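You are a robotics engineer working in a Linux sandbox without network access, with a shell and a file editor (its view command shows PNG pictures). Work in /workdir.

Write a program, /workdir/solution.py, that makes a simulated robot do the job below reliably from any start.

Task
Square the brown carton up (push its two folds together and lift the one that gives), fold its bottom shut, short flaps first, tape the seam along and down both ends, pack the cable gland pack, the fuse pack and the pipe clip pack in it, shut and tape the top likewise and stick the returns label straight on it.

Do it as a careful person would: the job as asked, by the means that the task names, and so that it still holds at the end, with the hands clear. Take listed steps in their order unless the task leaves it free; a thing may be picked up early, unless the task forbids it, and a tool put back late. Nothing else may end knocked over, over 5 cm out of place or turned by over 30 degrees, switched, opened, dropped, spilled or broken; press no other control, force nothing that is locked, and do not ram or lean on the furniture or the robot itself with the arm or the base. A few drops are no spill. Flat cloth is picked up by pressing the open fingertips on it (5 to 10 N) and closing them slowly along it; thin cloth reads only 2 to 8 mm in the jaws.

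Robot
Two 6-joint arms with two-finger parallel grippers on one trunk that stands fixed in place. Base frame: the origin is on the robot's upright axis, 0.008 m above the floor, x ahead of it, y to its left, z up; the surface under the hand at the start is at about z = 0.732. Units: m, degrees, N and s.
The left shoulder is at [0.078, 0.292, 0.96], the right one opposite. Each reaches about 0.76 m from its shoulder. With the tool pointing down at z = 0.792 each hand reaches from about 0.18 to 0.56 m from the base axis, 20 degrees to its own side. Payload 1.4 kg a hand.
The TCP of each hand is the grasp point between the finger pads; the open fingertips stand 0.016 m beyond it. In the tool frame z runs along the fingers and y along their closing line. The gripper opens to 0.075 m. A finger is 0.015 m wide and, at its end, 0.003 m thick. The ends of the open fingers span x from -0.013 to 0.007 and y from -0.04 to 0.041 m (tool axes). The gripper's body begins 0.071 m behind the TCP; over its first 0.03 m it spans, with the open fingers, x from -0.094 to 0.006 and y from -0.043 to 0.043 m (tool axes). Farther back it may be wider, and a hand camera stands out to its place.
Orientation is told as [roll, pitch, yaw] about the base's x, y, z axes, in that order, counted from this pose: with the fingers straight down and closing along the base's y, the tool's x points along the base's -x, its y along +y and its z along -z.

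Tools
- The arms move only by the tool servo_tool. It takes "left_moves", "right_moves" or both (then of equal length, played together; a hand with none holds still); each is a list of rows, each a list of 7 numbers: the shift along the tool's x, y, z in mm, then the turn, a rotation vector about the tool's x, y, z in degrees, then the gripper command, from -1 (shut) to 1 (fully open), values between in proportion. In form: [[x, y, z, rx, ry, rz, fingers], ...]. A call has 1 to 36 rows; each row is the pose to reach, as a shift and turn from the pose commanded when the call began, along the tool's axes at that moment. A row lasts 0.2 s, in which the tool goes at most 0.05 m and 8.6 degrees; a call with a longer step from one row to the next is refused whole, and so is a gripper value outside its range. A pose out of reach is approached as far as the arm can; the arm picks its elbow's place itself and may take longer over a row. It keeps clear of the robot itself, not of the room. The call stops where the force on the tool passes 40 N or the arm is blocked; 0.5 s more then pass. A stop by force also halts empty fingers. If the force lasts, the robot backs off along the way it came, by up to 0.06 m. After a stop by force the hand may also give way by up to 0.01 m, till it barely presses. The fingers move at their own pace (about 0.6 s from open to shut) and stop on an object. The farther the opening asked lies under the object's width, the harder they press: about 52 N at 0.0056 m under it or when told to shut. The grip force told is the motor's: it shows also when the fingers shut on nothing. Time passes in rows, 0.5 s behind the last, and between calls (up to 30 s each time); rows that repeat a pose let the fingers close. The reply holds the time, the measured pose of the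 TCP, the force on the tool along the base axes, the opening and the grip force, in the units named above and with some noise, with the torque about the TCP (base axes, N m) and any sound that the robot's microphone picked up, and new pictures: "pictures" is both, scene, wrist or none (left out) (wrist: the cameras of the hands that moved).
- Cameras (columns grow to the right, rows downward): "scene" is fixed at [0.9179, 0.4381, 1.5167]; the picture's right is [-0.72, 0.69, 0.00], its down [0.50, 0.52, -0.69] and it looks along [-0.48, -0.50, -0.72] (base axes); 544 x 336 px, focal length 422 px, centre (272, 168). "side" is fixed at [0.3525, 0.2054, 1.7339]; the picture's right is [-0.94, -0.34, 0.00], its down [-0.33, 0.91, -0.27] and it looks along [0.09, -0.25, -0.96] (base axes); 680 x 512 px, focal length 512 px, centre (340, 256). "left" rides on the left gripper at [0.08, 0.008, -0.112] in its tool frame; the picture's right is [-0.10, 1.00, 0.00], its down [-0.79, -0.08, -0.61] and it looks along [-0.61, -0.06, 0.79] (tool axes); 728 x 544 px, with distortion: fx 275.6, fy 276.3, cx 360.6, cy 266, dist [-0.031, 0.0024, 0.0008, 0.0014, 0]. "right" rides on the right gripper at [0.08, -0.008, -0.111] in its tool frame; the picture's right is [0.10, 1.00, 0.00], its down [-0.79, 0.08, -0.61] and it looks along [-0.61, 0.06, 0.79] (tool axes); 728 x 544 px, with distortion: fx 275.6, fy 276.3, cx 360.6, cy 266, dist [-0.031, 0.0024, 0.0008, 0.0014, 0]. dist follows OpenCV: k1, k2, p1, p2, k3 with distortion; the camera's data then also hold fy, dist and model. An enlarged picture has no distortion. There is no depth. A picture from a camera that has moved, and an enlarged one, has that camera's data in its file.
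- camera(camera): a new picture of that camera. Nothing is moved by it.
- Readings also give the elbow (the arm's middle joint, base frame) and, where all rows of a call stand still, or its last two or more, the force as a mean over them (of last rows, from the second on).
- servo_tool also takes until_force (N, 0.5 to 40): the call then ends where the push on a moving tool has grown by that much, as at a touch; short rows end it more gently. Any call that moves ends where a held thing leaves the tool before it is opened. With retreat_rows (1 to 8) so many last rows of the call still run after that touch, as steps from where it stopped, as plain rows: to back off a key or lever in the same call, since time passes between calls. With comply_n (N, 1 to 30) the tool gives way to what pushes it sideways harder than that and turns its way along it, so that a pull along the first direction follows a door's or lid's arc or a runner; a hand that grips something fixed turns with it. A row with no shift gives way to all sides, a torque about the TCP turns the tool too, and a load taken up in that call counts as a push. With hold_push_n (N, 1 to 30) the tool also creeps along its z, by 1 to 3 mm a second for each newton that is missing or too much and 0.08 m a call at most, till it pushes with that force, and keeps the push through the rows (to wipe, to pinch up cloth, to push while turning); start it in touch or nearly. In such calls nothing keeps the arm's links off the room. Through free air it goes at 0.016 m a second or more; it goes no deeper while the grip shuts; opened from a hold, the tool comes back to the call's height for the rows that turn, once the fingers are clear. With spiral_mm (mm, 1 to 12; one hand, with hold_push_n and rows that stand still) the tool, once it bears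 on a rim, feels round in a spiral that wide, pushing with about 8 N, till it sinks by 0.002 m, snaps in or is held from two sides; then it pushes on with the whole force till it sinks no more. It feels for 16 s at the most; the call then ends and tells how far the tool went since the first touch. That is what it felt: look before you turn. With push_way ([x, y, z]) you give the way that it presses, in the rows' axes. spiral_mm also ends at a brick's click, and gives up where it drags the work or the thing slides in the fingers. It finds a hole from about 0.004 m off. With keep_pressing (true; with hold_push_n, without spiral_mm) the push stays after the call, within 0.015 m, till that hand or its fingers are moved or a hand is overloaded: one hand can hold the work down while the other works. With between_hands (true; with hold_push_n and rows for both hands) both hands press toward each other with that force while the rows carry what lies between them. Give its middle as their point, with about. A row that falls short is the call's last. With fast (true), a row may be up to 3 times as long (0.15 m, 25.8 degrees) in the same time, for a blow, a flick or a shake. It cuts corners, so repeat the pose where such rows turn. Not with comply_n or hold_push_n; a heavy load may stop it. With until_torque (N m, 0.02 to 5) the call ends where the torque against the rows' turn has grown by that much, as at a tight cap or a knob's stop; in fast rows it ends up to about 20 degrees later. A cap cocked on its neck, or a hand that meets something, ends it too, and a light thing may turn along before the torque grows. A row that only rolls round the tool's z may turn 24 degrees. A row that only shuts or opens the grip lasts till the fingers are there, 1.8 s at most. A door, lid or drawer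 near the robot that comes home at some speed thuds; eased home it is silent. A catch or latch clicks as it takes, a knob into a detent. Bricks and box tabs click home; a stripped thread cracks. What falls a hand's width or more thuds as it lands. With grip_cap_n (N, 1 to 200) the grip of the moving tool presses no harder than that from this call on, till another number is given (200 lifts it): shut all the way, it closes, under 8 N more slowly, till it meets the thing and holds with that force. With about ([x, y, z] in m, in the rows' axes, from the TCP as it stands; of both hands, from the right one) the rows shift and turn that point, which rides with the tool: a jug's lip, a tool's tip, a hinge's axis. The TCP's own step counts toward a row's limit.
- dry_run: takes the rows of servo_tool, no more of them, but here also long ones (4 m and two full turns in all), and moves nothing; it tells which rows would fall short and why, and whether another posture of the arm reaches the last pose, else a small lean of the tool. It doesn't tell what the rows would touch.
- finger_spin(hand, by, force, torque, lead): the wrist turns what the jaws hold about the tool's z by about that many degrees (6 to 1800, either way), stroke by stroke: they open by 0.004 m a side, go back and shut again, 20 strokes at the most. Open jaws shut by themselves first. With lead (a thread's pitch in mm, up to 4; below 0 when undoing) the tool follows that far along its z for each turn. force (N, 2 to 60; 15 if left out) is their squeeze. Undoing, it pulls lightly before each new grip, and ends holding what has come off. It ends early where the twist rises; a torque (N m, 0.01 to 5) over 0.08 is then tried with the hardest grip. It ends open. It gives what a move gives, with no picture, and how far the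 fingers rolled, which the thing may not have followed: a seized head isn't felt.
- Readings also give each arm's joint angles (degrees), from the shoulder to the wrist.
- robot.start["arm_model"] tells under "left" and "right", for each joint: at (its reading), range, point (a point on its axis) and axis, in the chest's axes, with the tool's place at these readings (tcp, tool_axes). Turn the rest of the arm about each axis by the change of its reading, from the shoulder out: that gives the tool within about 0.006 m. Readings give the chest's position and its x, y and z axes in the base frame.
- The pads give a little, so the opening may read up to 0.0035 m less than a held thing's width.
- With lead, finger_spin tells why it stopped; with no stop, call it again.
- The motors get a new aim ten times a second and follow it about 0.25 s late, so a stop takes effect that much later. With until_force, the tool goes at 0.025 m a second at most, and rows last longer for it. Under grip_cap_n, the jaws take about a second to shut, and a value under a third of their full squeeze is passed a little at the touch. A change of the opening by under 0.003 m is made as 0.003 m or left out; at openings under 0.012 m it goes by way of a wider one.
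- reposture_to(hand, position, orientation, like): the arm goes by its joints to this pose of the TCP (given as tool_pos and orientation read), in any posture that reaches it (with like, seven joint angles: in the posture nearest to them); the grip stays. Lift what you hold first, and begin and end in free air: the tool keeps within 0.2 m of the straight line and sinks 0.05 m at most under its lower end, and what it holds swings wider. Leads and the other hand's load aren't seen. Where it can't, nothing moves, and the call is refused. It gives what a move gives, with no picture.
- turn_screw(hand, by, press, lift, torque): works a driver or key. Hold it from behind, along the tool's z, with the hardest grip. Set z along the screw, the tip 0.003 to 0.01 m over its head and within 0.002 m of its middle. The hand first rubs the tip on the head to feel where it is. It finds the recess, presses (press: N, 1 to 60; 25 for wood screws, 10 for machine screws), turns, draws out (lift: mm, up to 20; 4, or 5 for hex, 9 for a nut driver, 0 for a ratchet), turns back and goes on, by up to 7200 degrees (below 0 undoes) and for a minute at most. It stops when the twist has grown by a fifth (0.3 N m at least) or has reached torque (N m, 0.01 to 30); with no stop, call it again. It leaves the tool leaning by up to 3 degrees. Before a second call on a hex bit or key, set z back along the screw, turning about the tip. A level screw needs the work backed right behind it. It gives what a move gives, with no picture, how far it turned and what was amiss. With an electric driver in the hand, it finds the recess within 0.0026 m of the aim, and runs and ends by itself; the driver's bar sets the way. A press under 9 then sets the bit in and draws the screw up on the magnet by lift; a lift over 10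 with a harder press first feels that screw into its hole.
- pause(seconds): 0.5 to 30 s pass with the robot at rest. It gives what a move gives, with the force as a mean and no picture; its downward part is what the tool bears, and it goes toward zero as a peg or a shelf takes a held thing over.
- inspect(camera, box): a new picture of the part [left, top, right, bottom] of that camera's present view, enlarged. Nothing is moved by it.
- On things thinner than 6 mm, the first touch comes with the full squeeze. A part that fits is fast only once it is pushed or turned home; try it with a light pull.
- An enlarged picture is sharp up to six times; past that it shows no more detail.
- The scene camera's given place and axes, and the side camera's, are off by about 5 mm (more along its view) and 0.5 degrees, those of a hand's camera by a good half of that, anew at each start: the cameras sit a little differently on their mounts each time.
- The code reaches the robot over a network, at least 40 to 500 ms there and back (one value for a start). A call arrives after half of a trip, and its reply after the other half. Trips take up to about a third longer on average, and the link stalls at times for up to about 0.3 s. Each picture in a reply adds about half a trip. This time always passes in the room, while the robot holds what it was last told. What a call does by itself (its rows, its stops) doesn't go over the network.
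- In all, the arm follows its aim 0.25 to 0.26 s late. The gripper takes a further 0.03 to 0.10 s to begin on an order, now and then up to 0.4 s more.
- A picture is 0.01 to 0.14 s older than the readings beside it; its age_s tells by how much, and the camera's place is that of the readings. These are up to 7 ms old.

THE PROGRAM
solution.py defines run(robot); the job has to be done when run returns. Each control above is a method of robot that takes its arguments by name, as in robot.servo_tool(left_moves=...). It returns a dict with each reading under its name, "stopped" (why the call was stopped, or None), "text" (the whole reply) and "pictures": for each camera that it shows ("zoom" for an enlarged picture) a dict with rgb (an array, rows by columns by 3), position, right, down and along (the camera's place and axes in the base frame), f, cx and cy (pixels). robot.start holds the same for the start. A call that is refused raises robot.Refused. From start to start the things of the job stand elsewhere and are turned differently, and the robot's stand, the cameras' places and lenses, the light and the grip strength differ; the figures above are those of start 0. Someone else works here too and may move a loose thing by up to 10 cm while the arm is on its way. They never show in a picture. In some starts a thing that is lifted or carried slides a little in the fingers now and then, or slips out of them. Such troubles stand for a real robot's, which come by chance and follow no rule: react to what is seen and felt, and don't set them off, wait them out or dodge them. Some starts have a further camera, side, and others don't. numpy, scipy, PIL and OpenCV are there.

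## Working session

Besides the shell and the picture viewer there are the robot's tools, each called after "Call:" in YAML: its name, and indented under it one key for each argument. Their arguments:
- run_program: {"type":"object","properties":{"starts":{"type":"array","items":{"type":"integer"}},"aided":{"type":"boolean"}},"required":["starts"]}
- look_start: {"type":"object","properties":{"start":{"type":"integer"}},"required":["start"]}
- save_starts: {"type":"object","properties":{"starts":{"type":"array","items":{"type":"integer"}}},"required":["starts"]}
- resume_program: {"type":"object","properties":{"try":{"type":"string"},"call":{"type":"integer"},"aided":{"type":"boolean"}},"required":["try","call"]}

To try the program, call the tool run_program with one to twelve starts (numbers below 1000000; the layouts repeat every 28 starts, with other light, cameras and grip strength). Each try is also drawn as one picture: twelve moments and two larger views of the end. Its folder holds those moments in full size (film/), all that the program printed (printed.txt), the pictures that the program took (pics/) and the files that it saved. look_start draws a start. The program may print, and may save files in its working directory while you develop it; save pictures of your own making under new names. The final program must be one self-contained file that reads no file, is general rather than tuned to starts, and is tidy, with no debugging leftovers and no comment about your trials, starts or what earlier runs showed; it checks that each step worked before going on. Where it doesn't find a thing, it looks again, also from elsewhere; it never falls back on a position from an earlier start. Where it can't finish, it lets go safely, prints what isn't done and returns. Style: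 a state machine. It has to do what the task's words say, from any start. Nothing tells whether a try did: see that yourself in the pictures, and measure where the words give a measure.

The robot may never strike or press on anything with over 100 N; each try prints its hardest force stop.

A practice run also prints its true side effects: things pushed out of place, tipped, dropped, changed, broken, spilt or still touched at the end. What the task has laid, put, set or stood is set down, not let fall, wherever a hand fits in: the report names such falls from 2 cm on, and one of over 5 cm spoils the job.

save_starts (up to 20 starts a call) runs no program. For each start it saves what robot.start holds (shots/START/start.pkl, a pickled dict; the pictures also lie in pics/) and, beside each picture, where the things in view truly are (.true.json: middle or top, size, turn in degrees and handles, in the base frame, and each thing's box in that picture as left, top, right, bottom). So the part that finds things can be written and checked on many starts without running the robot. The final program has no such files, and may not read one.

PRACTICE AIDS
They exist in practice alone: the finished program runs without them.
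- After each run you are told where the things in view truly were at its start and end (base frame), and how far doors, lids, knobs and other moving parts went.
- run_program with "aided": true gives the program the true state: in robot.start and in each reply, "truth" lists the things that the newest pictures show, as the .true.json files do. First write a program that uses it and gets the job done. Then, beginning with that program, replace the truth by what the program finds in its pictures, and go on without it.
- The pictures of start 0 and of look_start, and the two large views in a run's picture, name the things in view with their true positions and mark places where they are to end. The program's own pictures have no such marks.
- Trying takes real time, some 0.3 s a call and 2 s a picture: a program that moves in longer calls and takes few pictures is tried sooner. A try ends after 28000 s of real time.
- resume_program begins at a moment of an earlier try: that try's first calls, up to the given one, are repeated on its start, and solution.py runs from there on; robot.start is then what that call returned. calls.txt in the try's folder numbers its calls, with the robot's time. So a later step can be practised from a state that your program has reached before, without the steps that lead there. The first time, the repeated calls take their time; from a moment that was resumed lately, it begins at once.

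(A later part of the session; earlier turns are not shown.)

Call:
run_program:
  starts: [426,427,428,429,430,431,432,447]
  aided: true

```text
start 426: the program ran to its end; ended at 1171 s after 893 calls; force stops 0; side effects: none; picture: runs/158_start426/film.png
truly, at the start (base frame, m): brown carton middle [0.315, -0.141, 0.743], turned -139.0 degrees; cable gland pack middle [0.383, 0.107, 0.761], turned -81.0 degrees; brown carton inside top [0.286, -0.108, 0.82], turned -139.0 degrees; fuse pack middle [0.493, 0.05, 0.751], turned -87.0 degrees; pipe clip pack middle [0.618, 0.135, 0.76], turned -108.0 degrees; returns label middle [0.623, -0.066, 0.817], turned -108.0 degrees; brown carton front top flap middle [0.373, -0.209, 0.743], turned to 0.0 degrees (shut 90.0, open 0.0); brown carton left top flap middle [0.397, -0.183, 0.75], turned to 0.0 degrees (shut 90.0, open 0.0); brown carton left wall middle [0.342, -0.119, 0.75], turned to 2.0 degrees (shut 90.0, open 0.0); brown carton back top flap middle [0.259, -0.306, 0.752], turned to 0.0 degrees (shut 90.0, open 0.0); brown carton back wall middle [0.201, -0.239, 0.752], turned to 178.0 degrees (shut 90.0, open 0.0); brown carton left bottom flap middle [0.286, -0.054, 0.75], turned to 0.0 degrees (shut 90.0, open 0.0); brown carton front bottom flap middle [0.257, -0.074, 0.743], turned to 0.0 degrees (shut 90.0, open 0.0); brown carton back bottom flap middle [0.143, -0.171, 0.752], turned to 0.0 degrees (shut 90.0, open 0.0); blue tape gun middle [0.203, -0.498, 0.77], turned -9.0 degrees; leaflet middle [0.6, -0.47, 0.874], turned -131.0 degrees
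truly, at the end (base frame, m): brown carton middle [0.455, -0.083, 0.794], turned -45.0 degrees; cable gland pack middle [0.457, -0.139, 0.768], turned -46.0 degrees; brown carton inside top [0.401, -0.137, 0.749], turned -45.0 degrees; fuse pack middle [0.439, -0.17, 0.798], turned -46.0 degrees; pipe clip pack middle [0.419, -0.191, 0.767], turned 136.0 degrees; returns label middle [0.426, -0.111, 0.846], turned -135.0 degrees; brown carton back top flap middle [0.377, -0.168, 0.844], turned to 90.2 degrees (shut 90.0, open 0.0); brown carton back wall middle [0.35, -0.194, 0.794], turned to 92.0 degrees (shut 90.0, open 0.0); brown carton right top flap middle [0.453, -0.192, 0.841], turned to 90.0 degrees (shut 90.0, open 0.0); brown carton left top flap middle [0.351, -0.085, 0.841], turned to 90.0 degrees (shut 90.0, open 0.0); brown carton front top flap middle [0.428, -0.11, 0.844], turned to 90.3 degrees (shut 90.0, open 0.0); brown carton right wall middle [0.481, -0.218, 0.794], turned to 88.0 degrees (shut 90.0, open 0.0); brown carton back bottom flap middle [0.377, -0.168, 0.743], turned to 90.0 degrees (shut 90.0, open 0.0); brown carton left wall middle [0.324, -0.059, 0.794], turned to 88.0 degrees (shut 90.0, open 0.0); blue tape gun middle [0.21, -0.502, 0.77], turned -9.0 degrees; brown carton left bottom flap middle [0.351, -0.085, 0.747], turned to 89.7 degrees (shut 90.0, open 0.0)
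truly, parts that move: brown carton front top flap turns from 90 (shut) to 0 (open) degrees: 0 at the start, -8.5 to 90.3 on the way, 90.3 at the end; brown carton left top flap turns from 90 (shut) to 0 (open) degrees: 0 at the start, 0 to 113.2 on the way, 90 at the end; brown carton left wall turns from 90 (shut) to 0 (open) degrees: 2 at the start, 2 to 135 on the way, 88 at the end; brown carton back top flap turns from 90 (shut) to 0 (open) degrees: 0 at the start, -0.1 to 90.3 on the way, 90.2 at the end; brown carton back wall turns from 90 (shut) to 0 (open) degrees: 178 at the start, 45 to 178 on the way, 92 at the end; brown carton left bottom flap turns from 90 (shut) to 0 (open) degrees: 0 at the start, 0 to 116.9 on the way, 89.7 at the end; brown carton front bottom flap turns from 90 (shut) to 0 (open) degrees: 0 at the start, -4.5 to 90.4 on the way, 90 at the end; brown carton back bottom flap turns from 90 (shut) to 0 (open) degrees: 0 at the start, -12.7 to 90.3 on the way, 90 at the end

start 427: the program ran to its end; ended at 1102 s after 758 calls; force stops 0; side effects: none; picture: runs/158_start427/film.png
truly, at the start (base frame, m): brown carton middle [0.401, -0.127, 0.751], turned -62.0 degrees; cable gland pack middle [0.374, 0.167, 0.769], turned 176.0 degrees; brown carton inside top [0.362, -0.148, 0.827], turned -62.0 degrees; fuse pack middle [0.369, 0.064, 0.759], turned -73.0 degrees; pipe clip pack middle [0.408, 0.316, 0.768], turned -126.0 degrees; returns label middle [0.578, 0.112, 0.824], turned -60.0 degrees; brown carton left bottom flap middle [0.31, -0.136, 0.757], turned to 0.0 degrees (shut 90.0, open 0.0); brown carton front bottom flap middle [0.323, -0.169, 0.751], turned to 0.0 degrees (shut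 90.0, open 0.0); brown carton left wall middle [0.385, -0.096, 0.757], turned to 2.0 degrees (shut 90.0, open 0.0); brown carton left top flap middle [0.459, -0.056, 0.757], turned to 0.0 degrees (shut 90.0, open 0.0); brown carton front top flap middle [0.48, -0.085, 0.751], turned to 0.0 degrees (shut 90.0, open 0.0); brown carton back bottom flap middle [0.395, -0.301, 0.76], turned to 0.0 degrees (shut 90.0, open 0.0); brown carton back wall middle [0.473, -0.259, 0.76], turned to 178.0 degrees (shut 90.0, open 0.0); brown carton back top flap middle [0.551, -0.216, 0.76], turned to 0.0 degrees (shut 90.0, open 0.0); label feeder middle [0.6, 0.125, 0.786], turned -60.0 degrees
truly, at the end (base frame, m): brown carton middle [0.489, -0.043, 0.801], turned -44.0 degrees; cable gland pack middle [0.492, -0.102, 0.776], turned 135.0 degrees; brown carton inside top [0.436, -0.099, 0.757], turned -44.0 degrees; fuse pack middle [0.476, -0.138, 0.805], turned -45.0 degrees; pipe clip pack middle [0.449, -0.157, 0.775], turned 138.0 degrees; returns label middle [0.465, -0.082, 0.854], turned -132.0 degrees; brown carton back top flap middle [0.413, -0.13, 0.852], turned to 90.2 degrees (shut 90.0, open 0.0); brown carton back wall middle [0.386, -0.157, 0.801], turned to 92.0 degrees (shut 90.0, open 0.0); brown carton right top flap middle [0.49, -0.152, 0.848], turned to 90.0 degrees (shut 90.0, open 0.0); brown carton left top flap middle [0.386, -0.048, 0.848], turned to 90.0 degrees (shut 90.0, open 0.0); brown carton front top flap middle [0.463, -0.071, 0.852], turned to 90.3 degrees (shut 90.0, open 0.0); brown carton right wall middle [0.518, -0.178, 0.801], turned to 88.0 degrees (shut 90.0, open 0.0); brown carton back bottom flap middle [0.413, -0.13,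 0.751], turned to 90.0 degrees (shut 90.0, open 0.0); brown carton left wall middle [0.357, -0.023, 0.801], turned to 88.0 degrees (shut 90.0, open 0.0); brown carton left bottom flap middle [0.386, -0.048, 0.754], turned to 89.7 degrees (shut 90.0, open 0.0); brown carton front bottom flap middle [0.463, -0.071, 0.751], turned to 90.0 degrees (shut 90.0, open 0.0)
truly, parts that move: brown carton left bottom flap turns from 90 (shut) to 0 (open) degrees: 0 at the start, 0 to 111.6 on the way, 89.7 at the end; brown carton front bottom flap turns from 90 (shut) to 0 (open) degrees: 0 at the start, 0 to 90.3 on the way, 90 at the end; brown carton left wall turns from 90 (shut) to 0 (open) degrees: 2 at the start, 2 to 135 on the way, 88 at the end; brown carton left top flap turns from 90 (shut) to 0 (open) degrees: 0 at the start, 0 to 114 on the way, 90 at the end; brown carton front top flap turns from 90 (shut) to 0 (open) degrees: 0 at the start, -9.4 to 90.3 on the way, 90.3 at the end; brown carton back bottom flap turns from 90 (shut) to 0 (open) degrees: 0 at the start, -15 to 90.3 on the way, 90 at the end; brown carton back wall turns from 90 (shut) to 0 (open) degrees: 178 at the start, 45 to 178 on the way, 92 at the end; brown carton back top flap turns from 90 (shut) to 0 (open) degrees: 0 at the start, 0 to 90.3 on the way, 90.2 at the end

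start 428: the program ran to its end; ended at 976 s after 692 calls; force stops 0; side effects: none; picture: runs/158_start428/film.png
truly, at the start (base frame, m): brown carton middle [0.355, 0.005, 0.738], turned -73.0 degrees; cable gland pack middle [0.27, 0.205, 0.756], turned -87.0 degrees; brown carton inside top [0.313, -0.009, 0.815], turned -73.0 degrees; fuse pack middle [0.366, 0.348, 0.746], turned 54.0 degrees; pipe clip pack middle [0.441, 0.25, 0.755], turned -70.0 degrees; returns label middle [0.556, 0.269, 0.811], turned -81.0 degrees; brown carton left bottom flap middle [0.264, 0.013, 0.744], turned to 0.0 degrees (shut 90.0, open 0.0); brown carton front bottom flap middle [0.27, -0.022, 0.738], turned to 0.0 degrees (shut 90.0, open 0.0); brown carton left wall middle [0.345, 0.038, 0.744], turned to 2.0 degrees (shut 90.0, open 0.0); brown carton back bottom flap middle [0.315, -0.165, 0.747], turned to 0.0 degrees (shut 90.0, open 0.0); brown carton left top flap middle [0.426, 0.064, 0.744], turned to 0.0 degrees (shut 90.0, open 0.0); brown carton front top flap middle [0.44, 0.031, 0.738], turned to 0.0 degrees (shut 90.0, open 0.0); brown carton back wall middle [0.4, -0.138, 0.747], turned to 178.0 degrees (shut 90.0, open 0.0); brown carton back top flap middle [0.485, -0.112, 0.747], turned to 0.0 degrees (shut 90.0, open 0.0); label feeder middle [0.582, 0.273, 0.774], turned -81.0 degrees
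truly, at the end (base frame, m): brown carton middle [0.491, -0.035, 0.789], turned -43.0 degrees; cable gland pack middle [0.499, -0.091, 0.763], turned -51.0 degrees; brown carton inside top [0.438, -0.091, 0.744], turned -43.0 degrees; fuse pack middle [0.478, -0.129, 0.793], turned -44.0 degrees; pipe clip pack middle [0.447, -0.142, 0.762], turned -42.0 degrees; returns label middle [0.463, -0.065, 0.841], turned -133.0 degrees; brown carton back top flap middle [0.415, -0.122, 0.839], turned to 90.2 degrees (shut 90.0, open 0.0); brown carton back wall middle [0.389, -0.15, 0.789], turned to 92.1 degrees (shut 90.0, open 0.0); brown carton right top flap middle [0.493, -0.144, 0.835], turned to 90.0 degrees (shut 90.0, open 0.0); brown carton left top flap middle [0.387, -0.041, 0.835], turned to 90.0 degrees (shut 90.0, open 0.0); brown carton front top flap middle [0.465, -0.063, 0.839], turned to 90.3 degrees (shut 90.0, open 0.0); brown carton right wall middle [0.521, -0.169, 0.789], turned to 87.9 degrees (shut 90.0, open 0.0); brown carton back bottom flap middle [0.415, -0.122, 0.738], turned to 90.0 degrees (shut 90.0, open 0.0); brown carton left wall middle [0.359, -0.016, 0.789], turned to 87.9 degrees (shut 90.0, open 0.0); label feeder middle [0.582, 0.273, 0.774], turned -81.0 degrees; brown carton left bottom flap middle [0.387, -0.041, 0.742], turned to 89.7 degrees (shut 90.0, open 0.0)
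truly, parts that move: brown carton left bottom flap turns from 90 (shut) to 0 (open) degrees: 0 at the start, 0 to 116.1 on the way, 89.7 at the end; brown carton front bottom flap turns from 90 (shut) to 0 (open) degrees: 0 at the start, -2.6 to 90.3 on the way, 90 at the end; brown carton left wall turns from 90 (shut) to 0 (open) degrees: 2 at the start, 2 to 135 on the way, 87.9 at the end; brown carton back bottom flap turns from 90 (shut) to 0 (open) degrees: 0 at the start, -15.3 to 90.3 on the way, 90 at the end; brown carton left top flap turns from 90 (shut) to 0 (open) degrees: 0 at the start, 0 to 116 on the way, 90 at the end; brown carton front top flap turns from 90 (shut) to 0 (open) degrees: 0 at the start, -7.3 to 90.3 on the way, 90.3 at the end; brown carton back wall turns from 90 (shut) to 0 (open) degrees: 178 at the start, 45 to 178 on the way, 92.1 at the end; brown carton back top flap turns from 90 (shut) to 0 (open) degrees: 0 at the start, -0.2 to 90.3 on the way, 90.2 at the end

start 429: the program ran to its end; ended at 933 s after 692 calls; force stops 0; side effects: none; picture: runs/158_start429/film.png
truly, at the start (base frame, m): brown carton middle [0.472, 0.092, 0.74], turned -62.0 degrees; cable gland pack middle [0.348, 0.263, 0.758], turned 104.0 degrees; brown carton inside top [0.433, 0.071, 0.817], turned -62.0 degrees; fuse pack middle [0.453, 0.469, 0.748], turned -151.0 degrees; pipe clip pack middle [0.34, 0.417, 0.757], turned 29.0 degrees; returns label middle [0.636, 0.27, 0.813], turned -52.0 degrees; brown carton left bottom flap middle [0.381, 0.083, 0.746], turned to 0.0 degrees (shut 90.0, open 0.0); brown carton front bottom flap middle [0.394, 0.05, 0.74], turned to 0.0 degrees (shut 90.0, open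 0.0); brown carton back bottom flap middle [0.466, -0.082, 0.749], turned to 0.0 degrees (shut 90.0, open 0.0); brown carton left wall middle [0.455, 0.123, 0.746], turned to 2.0 degrees (shut 90.0, open 0.0); brown carton right bottom flap middle [0.486, -0.111, 0.743], turned to -0.0 degrees (shut 90.0, open 0.0); brown carton left top flap middle [0.53, 0.164, 0.746], turned to 0.0 degrees (shut 90.0, open 0.0); brown carton back wall middle [0.544, -0.039, 0.749], turned to 178.0 degrees (shut 90.0, open 0.0); brown carton front top flap middle [0.55, 0.135, 0.74], turned to 0.0 degrees (shut 90.0, open 0.0); brown carton right wall middle [0.561, -0.07, 0.743], turned to 2.0 degrees (shut 90.0, open 0.0); label feeder middle [0.657, 0.286, 0.776], turned -52.0 degrees
truly, at the end (base frame, m): brown carton middle [0.509, -0.028, 0.791], turned -43.0 degrees; cable gland pack middle [0.52, -0.086, 0.765], turned 129.0 degrees; brown carton inside top [0.457, -0.084, 0.746], turned -43.0 degrees; fuse pack middle [0.497, -0.116, 0.795], turned 136.0 degrees; pipe clip pack middle [0.471, -0.14, 0.764], turned -39.0 degrees; returns label middle [0.482, -0.061, 0.843], turned -133.0 degrees; brown carton back top flap middle [0.435, -0.116, 0.841], turned to 90.2 degrees (shut 90.0, open 0.0); brown carton back wall middle [0.409, -0.144, 0.791], turned to 92.1 degrees (shut 90.0, open 0.0); brown carton right top flap middle [0.512, -0.137, 0.837], turned to 90.0 degrees (shut 90.0, open 0.0); brown carton left top flap middle [0.406, -0.035, 0.837], turned to 90.0 degrees (shut 90.0, open 0.0); brown carton front top flap middle [0.483, -0.056, 0.841], turned to 90.3 degrees (shut 90.0, open 0.0); brown carton right wall middle [0.541, -0.162, 0.791], turned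 to 87.9 degrees (shut 90.0, open 0.0); brown carton back bottom flap middle [0.435, -0.116, 0.74], turned to 90.0 degrees (shut 90.0, open 0.0); brown carton left wall middle [0.377, -0.01, 0.791], turned to 87.9 degrees (shut 90.0, open 0.0); brown carton left bottom flap middle [0.406, -0.035, 0.744], turned to 89.7 degrees (shut 90.0, open 0.0); brown carton front bottom flap middle [0.483, -0.056, 0.74], turned to 90.0 degrees (shut 90.0, open 0.0)
truly, parts that move: brown carton left bottom flap turns from 90 (shut) to 0 (open) degrees: 0 at the start, 0 to 114.7 on the way, 89.7 at the end; brown carton front bottom flap turns from 90 (shut) to 0 (open) degrees: 0 at the start, 0 to 90.3 on the way, 90 at the end; brown carton back bottom flap turns from 90 (shut) to 0 (open) degrees: 0 at the start, -8.1 to 90.3 on the way, 90 at the end; brown carton left wall turns from 90 (shut) to 0 (open) degrees: 2 at the start, 2 to 135 on the way, 87.9 at the end; brown carton right bottom flap turns from 90 (shut) to 0 (open) degrees: -0 at the start, -0 to 113.8 on the way, 89.7 at the end; brown carton left top flap turns from 90 (shut) to 0 (open) degrees: 0 at the start, 0 to 116.5 on the way, 90 at the end; brown carton back wall turns from 90 (shut) to 0 (open) degrees: 178 at the start, 45 to 178 on the way, 92.1 at the end; brown carton front top flap turns from 90 (shut) to 0 (open) degrees: 0 at the start, -9.3 to 90.3 on the way, 90.3 at the end

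start 430: the program ran to its end; ended at 999 s after 711 calls; force stops 0; side effects: none; picture: runs/158_start430/film.png
truly, at the start (base frame, m): brown carton middle [0.444, -0.12, 0.741], turned -86.0 degrees; cable gland pack middle [0.333, 0.091, 0.76], turned 113.0 degrees; brown carton inside top [0.4, -0.123, 0.818], turned -86.0 degrees; fuse pack middle [0.453, 0.118, 0.75], turned 115.0 degrees; pipe clip pack middle [0.399, 0.318, 0.759], turned 142.0 degrees; returns label middle [0.566, 0.1, 0.815], turned -72.0 degrees; brown carton left bottom flap middle [0.357, -0.09, 0.748], turned to 0.0 degrees (shut 90.0, open 0.0); brown carton front bottom flap middle [0.355, -0.126, 0.741], turned to 0.0 degrees (shut 90.0, open 0.0); brown carton left wall middle [0.442, -0.085, 0.748], turned to 2.0 degrees (shut 90.0, open 0.0); brown carton back bottom flap middle [0.366, -0.275, 0.75], turned to 0.0 degrees (shut 90.0, open 0.0); brown carton back wall middle [0.454, -0.269, 0.75], turned to 178.0 degrees (shut 90.0, open 0.0); brown carton right bottom flap middle [0.372, -0.31, 0.744], turned to -0.0 degrees (shut 90.0, open 0.0); brown carton left top flap middle [0.526, -0.079, 0.748], turned to 0.0 degrees (shut 90.0, open 0.0); brown carton front top flap middle [0.533, -0.114, 0.741], turned to 0.0 degrees (shut 90.0, open 0.0); brown carton right wall middle [0.457, -0.304, 0.744], turned to 2.0 degrees (shut 90.0, open 0.0); brown carton back top flap middle [0.543, -0.263, 0.75], turned to 0.0 degrees (shut 90.0, open 0.0)
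truly, at the end (base frame, m): brown carton middle [0.485, -0.037, 0.792], turned -43.0 degrees; cable gland pack middle [0.492, -0.092, 0.767], turned 132.0 degrees; brown carton inside top [0.433, -0.093, 0.747], turned -43.0 degrees; fuse pack middle [0.475, -0.129, 0.796], turned 137.0 degrees; pipe clip pack middle [0.449, -0.15, 0.766], turned 140.0 degrees; returns label middle [0.463, -0.075, 0.845], turned -131.0 degrees; brown carton back top flap middle [0.41, -0.125, 0.843], turned to 90.2 degrees (shut 90.0, open 0.0); brown carton back wall middle [0.384, -0.153, 0.792], turned to 92.1 degrees (shut 90.0, open 0.0); brown carton right top flap middle [0.488, -0.146, 0.839], turned to 90.0 degrees (shut 90.0, open 0.0); brown carton left top flap middle [0.382, -0.043, 0.839], turned to 90.0 degrees (shut 90.0, open 0.0); brown carton front top flap middle [0.459, -0.065, 0.842], turned to 90.3 degrees (shut 90.0, open 0.0); brown carton right wall middle [0.516, -0.171, 0.792], turned to 87.9 degrees (shut 90.0, open 0.0); brown carton back bottom flap middle [0.41, -0.125, 0.741], turned to 90.0 degrees (shut 90.0, open 0.0); brown carton left wall middle [0.353, -0.018, 0.792], turned to 87.9 degrees (shut 90.0, open 0.0); brown carton left bottom flap middle [0.382, -0.043, 0.745], turned to 89.7 degrees (shut 90.0, open 0.0); brown carton front bottom flap middle [0.459, -0.065, 0.741], turned to 90.0 degrees (shut 90.0, open 0.0)
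truly, parts that move: brown carton left bottom flap turns from 90 (shut) to 0 (open) degrees: 0 at the start, 0 to 114 on the way, 89.7 at the end; brown carton front bottom flap turns from 90 (shut) to 0 (open) degrees: 0 at the start, -2 to 90.3 on the way, 90 at the end; brown carton left wall turns from 90 (shut) to 0 (open) degrees: 2 at the start, 2 to 135 on the way, 87.9 at the end; brown carton back bottom flap turns from 90 (shut) to 0 (open) degrees: 0 at the start, -14.2 to 90.3 on the way, 90 at the end; brown carton back wall turns from 90 (shut) to 0 (open) degrees: 178 at the start, 45 to 178 on the way, 92.1 at the end; brown carton right bottom flap turns from 90 (shut) to 0 (open) degrees: -0 at the start, -0 to 113 on the way, 89.7 at the end; brown carton left top flap turns from 90 (shut) to 0 (open) degrees: 0 at the start, 0 to 116 on the way, 90 at the end; brown carton front top flap turns from 90 (shut) to 0 (open) degrees: 0 at the start, -7 to 90.3 on the way, 90.3 at the end

start 431: the program ran to its end; ended at 972 s after 694 calls; force stops 0; side effects: none; picture: runs/158_start431/film.png
truly, at the start (base frame, m): brown carton middle [0.489, -0.015, 0.743], turned -92.0 degrees; cable gland pack middle [0.418, 0.203, 0.761], turned 3.0 degrees; brown carton inside top [0.444, -0.014, 0.82], turned -92.0 degrees; fuse pack middle [0.545, 0.378, 0.751], turned -25.0 degrees; pipe clip pack middle [0.405, 0.321, 0.76], turned 40.0 degrees; returns label middle [0.631, 0.227, 0.817], turned -91.0 degrees; brown carton front bottom flap middle [0.4, -0.013, 0.743], turned to 0.0 degrees (shut 90.0, open 0.0); brown carton back bottom flap middle [0.395, -0.162, 0.752], turned to 0.0 degrees (shut 90.0, open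 0.0); brown carton left bottom flap middle [0.405, 0.022, 0.75], turned to 0.0 degrees (shut 90.0, open 0.0); brown carton right bottom flap middle [0.398, -0.198, 0.746], turned to -0.0 degrees (shut 90.0, open 0.0); brown carton left wall middle [0.49, 0.02, 0.75], turned to 2.0 degrees (shut 90.0, open 0.0); brown carton back wall middle [0.484, -0.165, 0.752], turned to 178.0 degrees (shut 90.0, open 0.0); brown carton right wall middle [0.483, -0.201, 0.746], turned to 2.0 degrees (shut 90.0, open 0.0); brown carton left top flap middle [0.575, 0.017, 0.75], turned to 0.0 degrees (shut 90.0, open 0.0); brown carton front top flap middle [0.578, -0.018, 0.743], turned to 0.0 degrees (shut 90.0, open 0.0); brown carton back top flap middle [0.573, -0.168, 0.752], turned to 0.0 degrees (shut 90.0, open 0.0)
truly, at the end (base frame, m): brown carton middle [0.49, -0.032, 0.794], turned -44.0 degrees; cable gland pack middle [0.496, -0.089, 0.768], turned -51.0 degrees; brown carton inside top [0.437, -0.087, 0.749], turned -44.0 degrees; fuse pack middle [0.477, -0.125, 0.798], turned -46.0 degrees; pipe clip pack middle [0.45, -0.142, 0.767], turned -45.0 degrees; returns label middle [0.464, -0.062, 0.846], turned -134.0 degrees; brown carton back top flap middle [0.414, -0.119, 0.844], turned to 90.2 degrees (shut 90.0, open 0.0); brown carton back wall middle [0.387, -0.146, 0.794], turned to 92.1 degrees (shut 90.0, open 0.0); brown carton right top flap middle [0.491, -0.141, 0.841], turned to 90.0 degrees (shut 90.0, open 0.0); brown carton left top flap middle [0.386, -0.037, 0.841], turned to 90.0 degrees (shut 90.0, open 0.0); brown carton front top flap middle [0.464, -0.059, 0.844], turned to 90.3 degrees (shut 90.0, open 0.0); brown carton right wall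 middle [0.519, -0.167, 0.794], turned to 87.9 degrees (shut 90.0, open 0.0); brown carton back bottom flap middle [0.414, -0.119, 0.743], turned to 90.0 degrees (shut 90.0, open 0.0); blue tape gun middle [0.487, -0.438, 0.77], turned 5.0 degrees; brown carton left wall middle [0.358, -0.011, 0.794], turned to 87.9 degrees (shut 90.0, open 0.0); brown carton left bottom flap middle [0.386, -0.037, 0.747], turned to 89.7 degrees (shut 90.0, open 0.0)
truly, parts that move: brown carton front bottom flap turns from 90 (shut) to 0 (open) degrees: 0 at the start, 0 to 90.3 on the way, 90 at the end; brown carton back bottom flap turns from 90 (shut) to 0 (open) degrees: 0 at the start, -8.1 to 90.3 on the way, 90 at the end; brown carton left bottom flap turns from 90 (shut) to 0 (open) degrees: 0 at the start, 0 to 113.9 on the way, 89.7 at the end; brown carton right bottom flap turns from 90 (shut) to 0 (open) degrees: -0 at the start, -0 to 114.7 on the way, 89.7 at the end; brown carton left wall turns from 90 (shut) to 0 (open) degrees: 2 at the start, 2 to 135 on the way, 87.9 at the end; brown carton back wall turns from 90 (shut) to 0 (open) degrees: 178 at the start, 45 to 178 on the way, 92.1 at the end; brown carton right wall turns from 90 (shut) to 0 (open) degrees: 2 at the start, 2 to 135 on the way, 87.9 at the end; brown carton left top flap turns from 90 (shut) to 0 (open) degrees: 0 at the start, 0 to 119.5 on the way, 90 at the end

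start 432: the program ran to its end; ended at 1004 s after 772 calls; force stops 0; side effects: none; picture: runs/158_start432/film.png
truly, at the start (base frame, m): brown carton middle [0.357, -0.014, 0.734], turned -67.0 degrees; cable gland pack middle [0.298, 0.248, 0.752], turned 95.0 degrees; brown carton inside top [0.316, -0.031, 0.811], turned -67.0 degrees; fuse pack middle [0.416, 0.208, 0.742], turned -52.0 degrees; pipe clip pack middle [0.425, 0.462, 0.751], turned -160.0 degrees; returns label middle [0.526, 0.287, 0.807], turned -100.0 degrees; brown carton left bottom flap middle [0.265, -0.015, 0.74], turned to 0.0 degrees (shut 90.0, open 0.0); brown carton front bottom flap middle [0.275, -0.049, 0.734], turned to 0.0 degrees (shut 90.0, open 0.0); brown carton left wall middle [0.343, 0.018, 0.74], turned to 2.0 degrees (shut 90.0, open 0.0); brown carton back bottom flap middle [0.333, -0.187, 0.743], turned to 0.0 degrees (shut 90.0, open 0.0); brown carton back wall middle [0.415, -0.153, 0.743], turned to 178.0 degrees (shut 90.0, open 0.0); brown carton left top flap middle [0.422, 0.051, 0.74], turned to 0.0 degrees (shut 90.0, open 0.0); brown carton front top flap middle [0.439, 0.02, 0.734], turned to 0.0 degrees (shut 90.0, open 0.0); brown carton right bottom flap middle [0.35, -0.218, 0.737], turned to -0.0 degrees (shut 90.0, open 0.0); brown carton right wall middle [0.428, -0.185, 0.737], turned to 2.0 degrees (shut 90.0, open 0.0); brown carton back top flap middle [0.497, -0.118, 0.743], turned to 0.0 degrees (shut 90.0, open 0.0)
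truly, at the end (base frame, m): brown carton middle [0.483, -0.024, 0.785], turned -44.0 degrees; cable gland pack middle [0.489, -0.09, 0.759], turned 134.0 degrees; brown carton inside top [0.43, -0.08, 0.74], turned -44.0 degrees; fuse pack middle [0.468, -0.117, 0.789], turned -45.0 degrees; pipe clip pack middle [0.446, -0.141, 0.758], turned 139.0 degrees; returns label middle [0.457, -0.059, 0.837], turned -133.0 degrees; brown carton back top flap middle [0.407, -0.112, 0.835], turned to 90.2 degrees (shut 90.0, open 0.0); brown carton back wall middle [0.381, -0.139, 0.785], turned to 92.1 degrees (shut 90.0, open 0.0); brown carton right top flap middle [0.485, -0.133, 0.831], turned to 90.0 degrees (shut 90.0, open 0.0); brown carton left top flap middle [0.38, -0.03, 0.831], turned to 90.0 degrees (shut 90.0, open 0.0); brown carton front top flap middle [0.457, -0.052, 0.835], turned to 90.3 degrees (shut 90.0, open 0.0); brown carton right wall middle [0.513, -0.159, 0.785], turned to 87.9 degrees (shut 90.0, open 0.0); label feeder middle [0.552, 0.283, 0.77], turned -100.0 degrees; brown carton back bottom flap middle [0.407, -0.112, 0.734], turned to 90.0 degrees (shut 90.0, open 0.0); brown carton left wall middle [0.351, -0.005, 0.785], turned to 87.9 degrees (shut 90.0, open 0.0); brown carton left bottom flap middle [0.38, -0.03, 0.738], turned to 89.7 degrees (shut 90.0, open 0.0)
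truly, parts that move: brown carton left bottom flap turns from 90 (shut) to 0 (open) degrees: 0 at the start, 0 to 115.3 on the way, 89.7 at the end; brown carton front bottom flap turns from 90 (shut) to 0 (open) degrees: 0 at the start, 0 to 90.3 on the way, 90 at the end; brown carton left wall turns from 90 (shut) to 0 (open) degrees: 2 at the start, 2 to 135 on the way, 87.9 at the end; brown carton back bottom flap turns from 90 (shut) to 0 (open) degrees: 0 at the start, -13.1 to 90.3 on the way, 90 at the end; brown carton back wall turns from 90 (shut) to 0 (open) degrees: 178 at the start, 45 to 178 on the way, 92.1 at the end; brown carton left top flap turns from 90 (shut) to 0 (open) degrees: 0 at the start, 0 to 114.4 on the way, 90 at the end; brown carton front top flap turns from 90 (shut) to 0 (open) degrees: 0 at the start, -9.3 to 90.3 on the way, 90.3 at the end; brown carton right bottom flap turns from 90 (shut) to 0 (open) degrees: -0 at the start, -0 to 114 on the way, 89.7 at the end

start 447: the program ran to its end; ended at 194 s after 130 calls; force stops 4, the hardest at 54 N; side effects: packing bench is still touched; picture: runs/158_start447/film.png
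truly, at the start (base frame, m): brown carton middle [0.542, -0.238, 0.747], turned -95.0 degrees; cable gland pack middle [0.532, -0.008, 0.765], turned -179.0 degrees; brown carton inside top [0.498, -0.233, 0.824], turned -95.0 degrees; fuse pack middle [0.696, 0.016, 0.755], turned 58.0 degrees; pipe clip pack middle [0.721, 0.153, 0.764], turned 104.0 degrees; returns label middle [0.78, -0.043, 0.82], turned -106.0 degrees; brown carton front bottom flap middle [0.454, -0.229, 0.747], turned to 0.0 degrees (shut 90.0, open 0.0); brown carton left bottom flap middle [0.461, -0.194, 0.754], turned to 0.0 degrees (shut 90.0, open 0.0); brown carton back bottom flap middle [0.439, -0.378, 0.756], turned to 0.0 degrees (shut 90.0, open 0.0); brown carton left wall middle [0.545, -0.203, 0.754], turned to 2.0 degrees (shut 90.0, open 0.0); brown carton back wall middle [0.528, -0.387, 0.756], turned to 178.0 degrees (shut 90.0, open 0.0); brown carton right wall middle [0.524, -0.422, 0.75], turned to 2.0 degrees (shut 90.0, open 0.0); brown carton left top flap middle [0.63, -0.211, 0.754], turned to 0.0 degrees (shut 90.0, open 0.0); brown carton front top flap middle [0.631, -0.246, 0.747], turned to 0.0 degrees (shut 90.0, open 0.0); brown carton back top flap middle [0.616, -0.395, 0.756], turned to 0.0 degrees (shut 90.0, open 0.0)
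truly, at the end (base frame, m): brown carton middle [0.542, -0.238, 0.747], turned -95.0 degrees; cable gland pack middle [0.619, 0.274, 0.765], turned -150.0 degrees; brown carton inside top [0.498, -0.233, 0.824], turned -95.0 degrees; fuse pack middle [0.691, 0.018, 0.755], turned 58.0 degrees; pipe clip pack middle [0.54, 0.178, 0.764], turned 165.0 degrees; returns label middle [0.78, -0.043, 0.82], turned -106.0 degrees; label feeder middle [0.805, -0.05, 0.783], turned -106.0 degrees; brown carton left top flap middle [0.63, -0.211, 0.754], turned to 0.0 degrees (shut 90.0, open 0.0); brown carton left wall middle [0.545, -0.203, 0.754], turned to 2.0 degrees (shut 90.0, open 0.0); brown carton front top flap middle [0.631, -0.246, 0.747], turned to 0.0 degrees (shut 90.0, open 0.0); brown carton left bottom flap middle [0.461, -0.194, 0.754], turned to 0.0 degrees (shut 90.0, open 0.0); brown carton back bottom flap middle [0.439, -0.378, 0.756], turned to 0.0 degrees (shut 90.0, open 0.0); brown carton front bottom flap middle [0.454, -0.229, 0.747], turned to 0.0 degrees (shut 90.0, open 0.0); brown carton back wall middle [0.528, -0.387, 0.756], turned to 178.0 degrees (shut 90.0, open 0.0); brown carton right wall middle [0.524, -0.422, 0.75], turned to 2.0 degrees (shut 90.0, open 0.0); brown carton back top flap middle [0.616, -0.395, 0.756], turned to 0.0 degrees (shut 90.0, open 0.0)
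truly, parts that move: brown carton front bottom flap turns from 90 (shut) to 0 (open) degrees: 0 at the start, 0 to 0 on the way, 0 at the end; brown carton left bottom flap turns from 90 (shut) to 0 (open) degrees: 0 at the start, 0 to 0 on the way, 0 at the end; brown carton back bottom flap turns from 90 (shut) to 0 (open) degrees: 0 at the start, 0 to 0 on the way, 0 at the end; brown carton left wall turns from 90 (shut) to 0 (open) degrees: 2 at the start, 2 to 2 on the way, 2 at the end; brown carton back wall turns from 90 (shut) to 0 (open) degrees: 178 at the start, 178 to 178 on the way, 178 at the end; brown carton right wall turns from 90 (shut) to 0 (open) degrees: 2 at the start, 2 to 2 on the way, 2 at the end; brown carton left top flap turns from 90 (shut) to 0 (open) degrees: 0 at the start, 0 to 0 on the way, 0 at the end; brown carton front top flap turns from 90 (shut) to 0 (open) degrees: 0 at the start, 0 to 0 on the way, 0 at the end
```

```bash
cd /workdir && ./sm 158; awk '$1>=95 || $2>=95' runs/158_start447/log.txt | cut -c1-200 | tail -50; tail -25 runs/158_start447/calls.txt | cut -c1-200
```

```text
426: start_tape@615 !SETBACK 654 the roller is off the seam [start_tape, stick, roll] | END in check_label@883 893 1441s (1 events)
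427: END in check_label@748 758 1240s (0 events)
428: END in check_label@682 692 1149s (0 events)
429: END in check_label@682 692 1117s (0 events)
430: square@95 !reach 123 right [-26.  47.  62.  89.  40. -51.] | END in check_label@701 711 1187s (1 events)
431: END in check_label@684 694 1174s (0 events)
432: turn@348 !reach 364 right [ -8.  48.  51.  90.  22. -63.] | !SETBACK 364 the carton has slipped from between the hands [turn, lift_by_walls, lead] | !reach 365 right [ -8.  48.  51.  90.  22. -63.] | END in check_label@762 772 1213s (3 events)
447: arrange@52 !STOP 111 row 9 (left hand): the force on the tool passed its limit at 54 N (the readings are from after the stop) | !SETBACK 112 an arm has been stopped [arrange, put_aside, draw, slide, move, play, play] | !STOP 117 row 3 (left hand): the force on the tool passed its limit at 48 N (the readings are from after the stop) | !RECOVER 118 Setback(an arm has been stopped) [come_away, come_away, retrace, move, play, play] | END in arrange@52 130 208s (8 events)
  78 travel l 724,153,815 e 3,-1,3 F 0,-0,-0 g 0 # wall 2  @535,-312,752 y-95 t0 
  79 slide l 716,155,772 e -5,1,-10 F -1,-0,-5 g 0 # wall 2  @535,-312,752 y-95 t0 
  80 slide l 533,160,775 e -8,2,-7 F -6,0,-3 g 0 # wall 2  @535,-312,752 y-95 t0 
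  81 slide l 532,163,816 e -1,3,1 F -2,-0,2 g 0 # wall 2  @535,-312,752 y-95 t0 
  82 travel l 305,299,1022 e -3,-1,-0 F -0,-0,4 g 0 # wall 2  @535,-312,752 y-95 t0 
  83 travel l 452,197,902 e 1,-1,2 F 0,-0,-1 g 0 # wall 2  @535,-312,752 y-95 t0 
~ 86 pipe clip pack True 3 share 1.00 ('540,163', 104) ('539,161,764', 104.0)
  87 travel l 534,180,816 e -1,-2,2 F 0,0,-1 g 75 # wall 2  @535,-312,752 y-95 t0 
  89 travel l 536,180,800 e 0,-3,1 F 0,-0,-2 g 75 # wall 2  @535,-312,752 y-95 t0 
  90 settle l 535,183,799 e -2,0,-0 F 0,0,-1 g 75 # wall 2  @535,-312,752 y-95 t0 
  91 fetch l 536,169,749 e -4,3,-3 F 1,-0,-2 g 75 # wall 2  @535,-312,752 y-95 t0 
  92 settle l 543,168,751 e 3,2,-1 F -0,-0,1 g 75 # wall 2  @535,-312,752 y-95 t0 
  93 grip l 544,167,752 e 4,1,-0 F -0,-0,1 g 49 # wall 2  @535,-312,752 y-95 t0 
  94 fetch l 540,167,774 e -0,1,-1 F -0,0,3 g 49 # wall 2  @535,-312,752 y-95 t0 
~ 95 hold ('1,0,-2', '0,0,0', '540,165,772') ('541,163,780', 1)
  96 travel l 541,180,788 e 1,0,-0 F 0,-0,-2 g 49 # wall 2  @535,-312,752 y-95 t0 
~ 97 hold ('0,-0,0', '0,0,0', '541,180,788') ('542,177,796', 2)
  98 put l 541,180,775 e 1,-0,-0 F 1,-0,-2 g 49 # wall 2  @535,-312,752 y-95 t0 
  99 put l 540,180,763 e 0,0,1 F 1,-0,-3 g 49 # wall 2  @535,-312,752 y-95 t0 
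  100 release l 535,182,756 e -3,1,-3 F 0,-0,-1 g 49 # wall 2  @535,-312,752 y-95 t0 
  101 grip l 535,182,756 e -3,1,-3 F 0,-0,-1 g 75 # wall 2  @535,-312,752 y-95 t0 
  102 release l 515,187,812 e -4,2,-3 F -1,0,2 g 75 # wall 2  @535,-312,752 y-95 t0 
~ 105 pipe clip pack True 3 share 1.00 ('539,181', 165) ('540,178,764', 165.0)
  106 travel l 306,300,1022 e -1,0,-0 F -0,0,0 g 0 # wall 2  @535,-312,752 y-95 t0 
  107 travel l 697,17,797 e 0,1,3 F 3,-2,-2 g 0 # wall 2  @535,-312,752 y-95 t0 
  109 travel l 697,17,797 e 0,1,3 F 3,-2,-2 g 0 # wall 2  @535,-312,752 y-95 t0 
  110 slide l 692,18,757 e -5,2,-7 F 3,-2,-8 g 0 # wall 2  @535,-312,752 y-95 t0 
!STOP 111 stopped in row 9 (left hand): the force on the tool passed its limit at 54 N (the readings are from after the stop); the commanded pose is now the mea
!SETBACK 112 an arm has been stopped ['arrange:2097', 'put_aside:2015', 'draw:1992', 'slide:1984', 'move:399', 'play:2826', 'play:445']
arrange: an arm has been stopped
  113 come_away l 648,37,741 e 0,0,0 F -0,0,0 g 0 | r 296,-388,1027 e -3,-0,3 F -0,-0,1 g 0 # wall 2  @535,-312,752 y-95 t0 
  115 travel r 306,-300,1024 e -2,0,2 F -0,-0,0 g 0 # wall 2  @535,-312,752 y-95 t0 
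  116 retrace l 648,37,741 e 0,-0,0 F 0,-0,-0 g 0 # wall 2  @535,-312,752 y-95 t0 
!STOP 117 stopped in row 3 (left hand): the force on the tool passed its limit at 48 N (the readings are from after the stop); the commanded pose is now the mea
!RECOVER 118 Setback('an arm has been stopped') ['come_away:2861', 'come_away:2706', 'retrace:2755', 'move:399', 'play:2826', 'play:445']
recover: an arm has been stopped
  119 come_away l 648,37,741 e 0,0,0 F 0,-0,-0 g 0 | r 306,-300,1024 e -2,-0,2 F -0,-0,0 g 0 # wall 2  @535,-312,752 y-95 t0 
  121 travel r 305,-301,1024 e -2,-1,2 F -0,-0,0 g 0 # wall 2  @535,-312,752 y-95 t0 
  122 retrace l 648,37,741 e 0,0,-0 F -0,0,0 g 0 # wall 2  @535,-312,752 y-95 t0 
!STOP 123 stopped in row 3 (left hand): the force on the tool passed its limit at 48 N (the readings are from after the stop); the commanded pose is now the mea
!RECOVER 124 Setback('an arm has been stopped') ['come_away:2861', 'come_away:2706', 'retrace:2755', 'move:399', 'play:2826', 'play:445']
recover: an arm has been stopped
  125 come_away l 648,37,741 e -0,-0,0 F 0,-0,-0 g 0 | r 305,-301,1024 e -3,-1,2 F -0,-0,0 g 0 # wall 2  @535,-312,752 y-95 t0 
  127 travel r 305,-301,1024 e -3,-1,2 F -0,-0,0 g 0 # wall 2  @535,-312,752 y-95 t0 
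  128 retrace l 648,37,741 e 0,-0,0 F 0,-0,-0 g 0 # wall 2  @535,-312,752 y-95 t0 
!STOP 129 stopped in row 3 (left hand): the force on the tool passed its limit at 54 N (the readings are from after the stop); the commanded pose is now the mea
!RECOVER 130 Setback('an arm has been stopped') ['come_away:2861', 'come_away:2706', 'retrace:2755', 'move:399', 'play:2826', 'play:445']
recover: an arm has been stopped
Not done: square the carton, fold the bottom, tape the bottom, pack the cable gland pack, pack the fuse pack, pack the pipe clip pack, fold the top, tape the top, put the tape gun back, stick the labe
= end 130 208s wall 2  @535,-312,752 y-95 t0
106 168.7 s servo_tool
107 172.9 s servo_tool
108 173.0 s camera
109 173.9 s servo_tool
110 175.7 s servo_tool
111 177.8 s servo_tool
112 178.7 s servo_tool
113 179.4 s servo_tool
114 180.2 s reposture_to
115 181.4 s servo_tool
116 182.2 s servo_tool
117 183.2 s servo_tool
118 184.0 s servo_tool
119 184.8 s servo_tool
120 185.6 s reposture_to
121 186.4 s servo_tool
122 187.1 s servo_tool
123 188.2 s servo_tool
124 189.0 s servo_tool
125 189.8 s servo_tool
126 190.6 s reposture_to
127 191.3 s servo_tool
128 192.1 s servo_tool
129 193.4 s servo_tool
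130 194.2 s servo_tool
```

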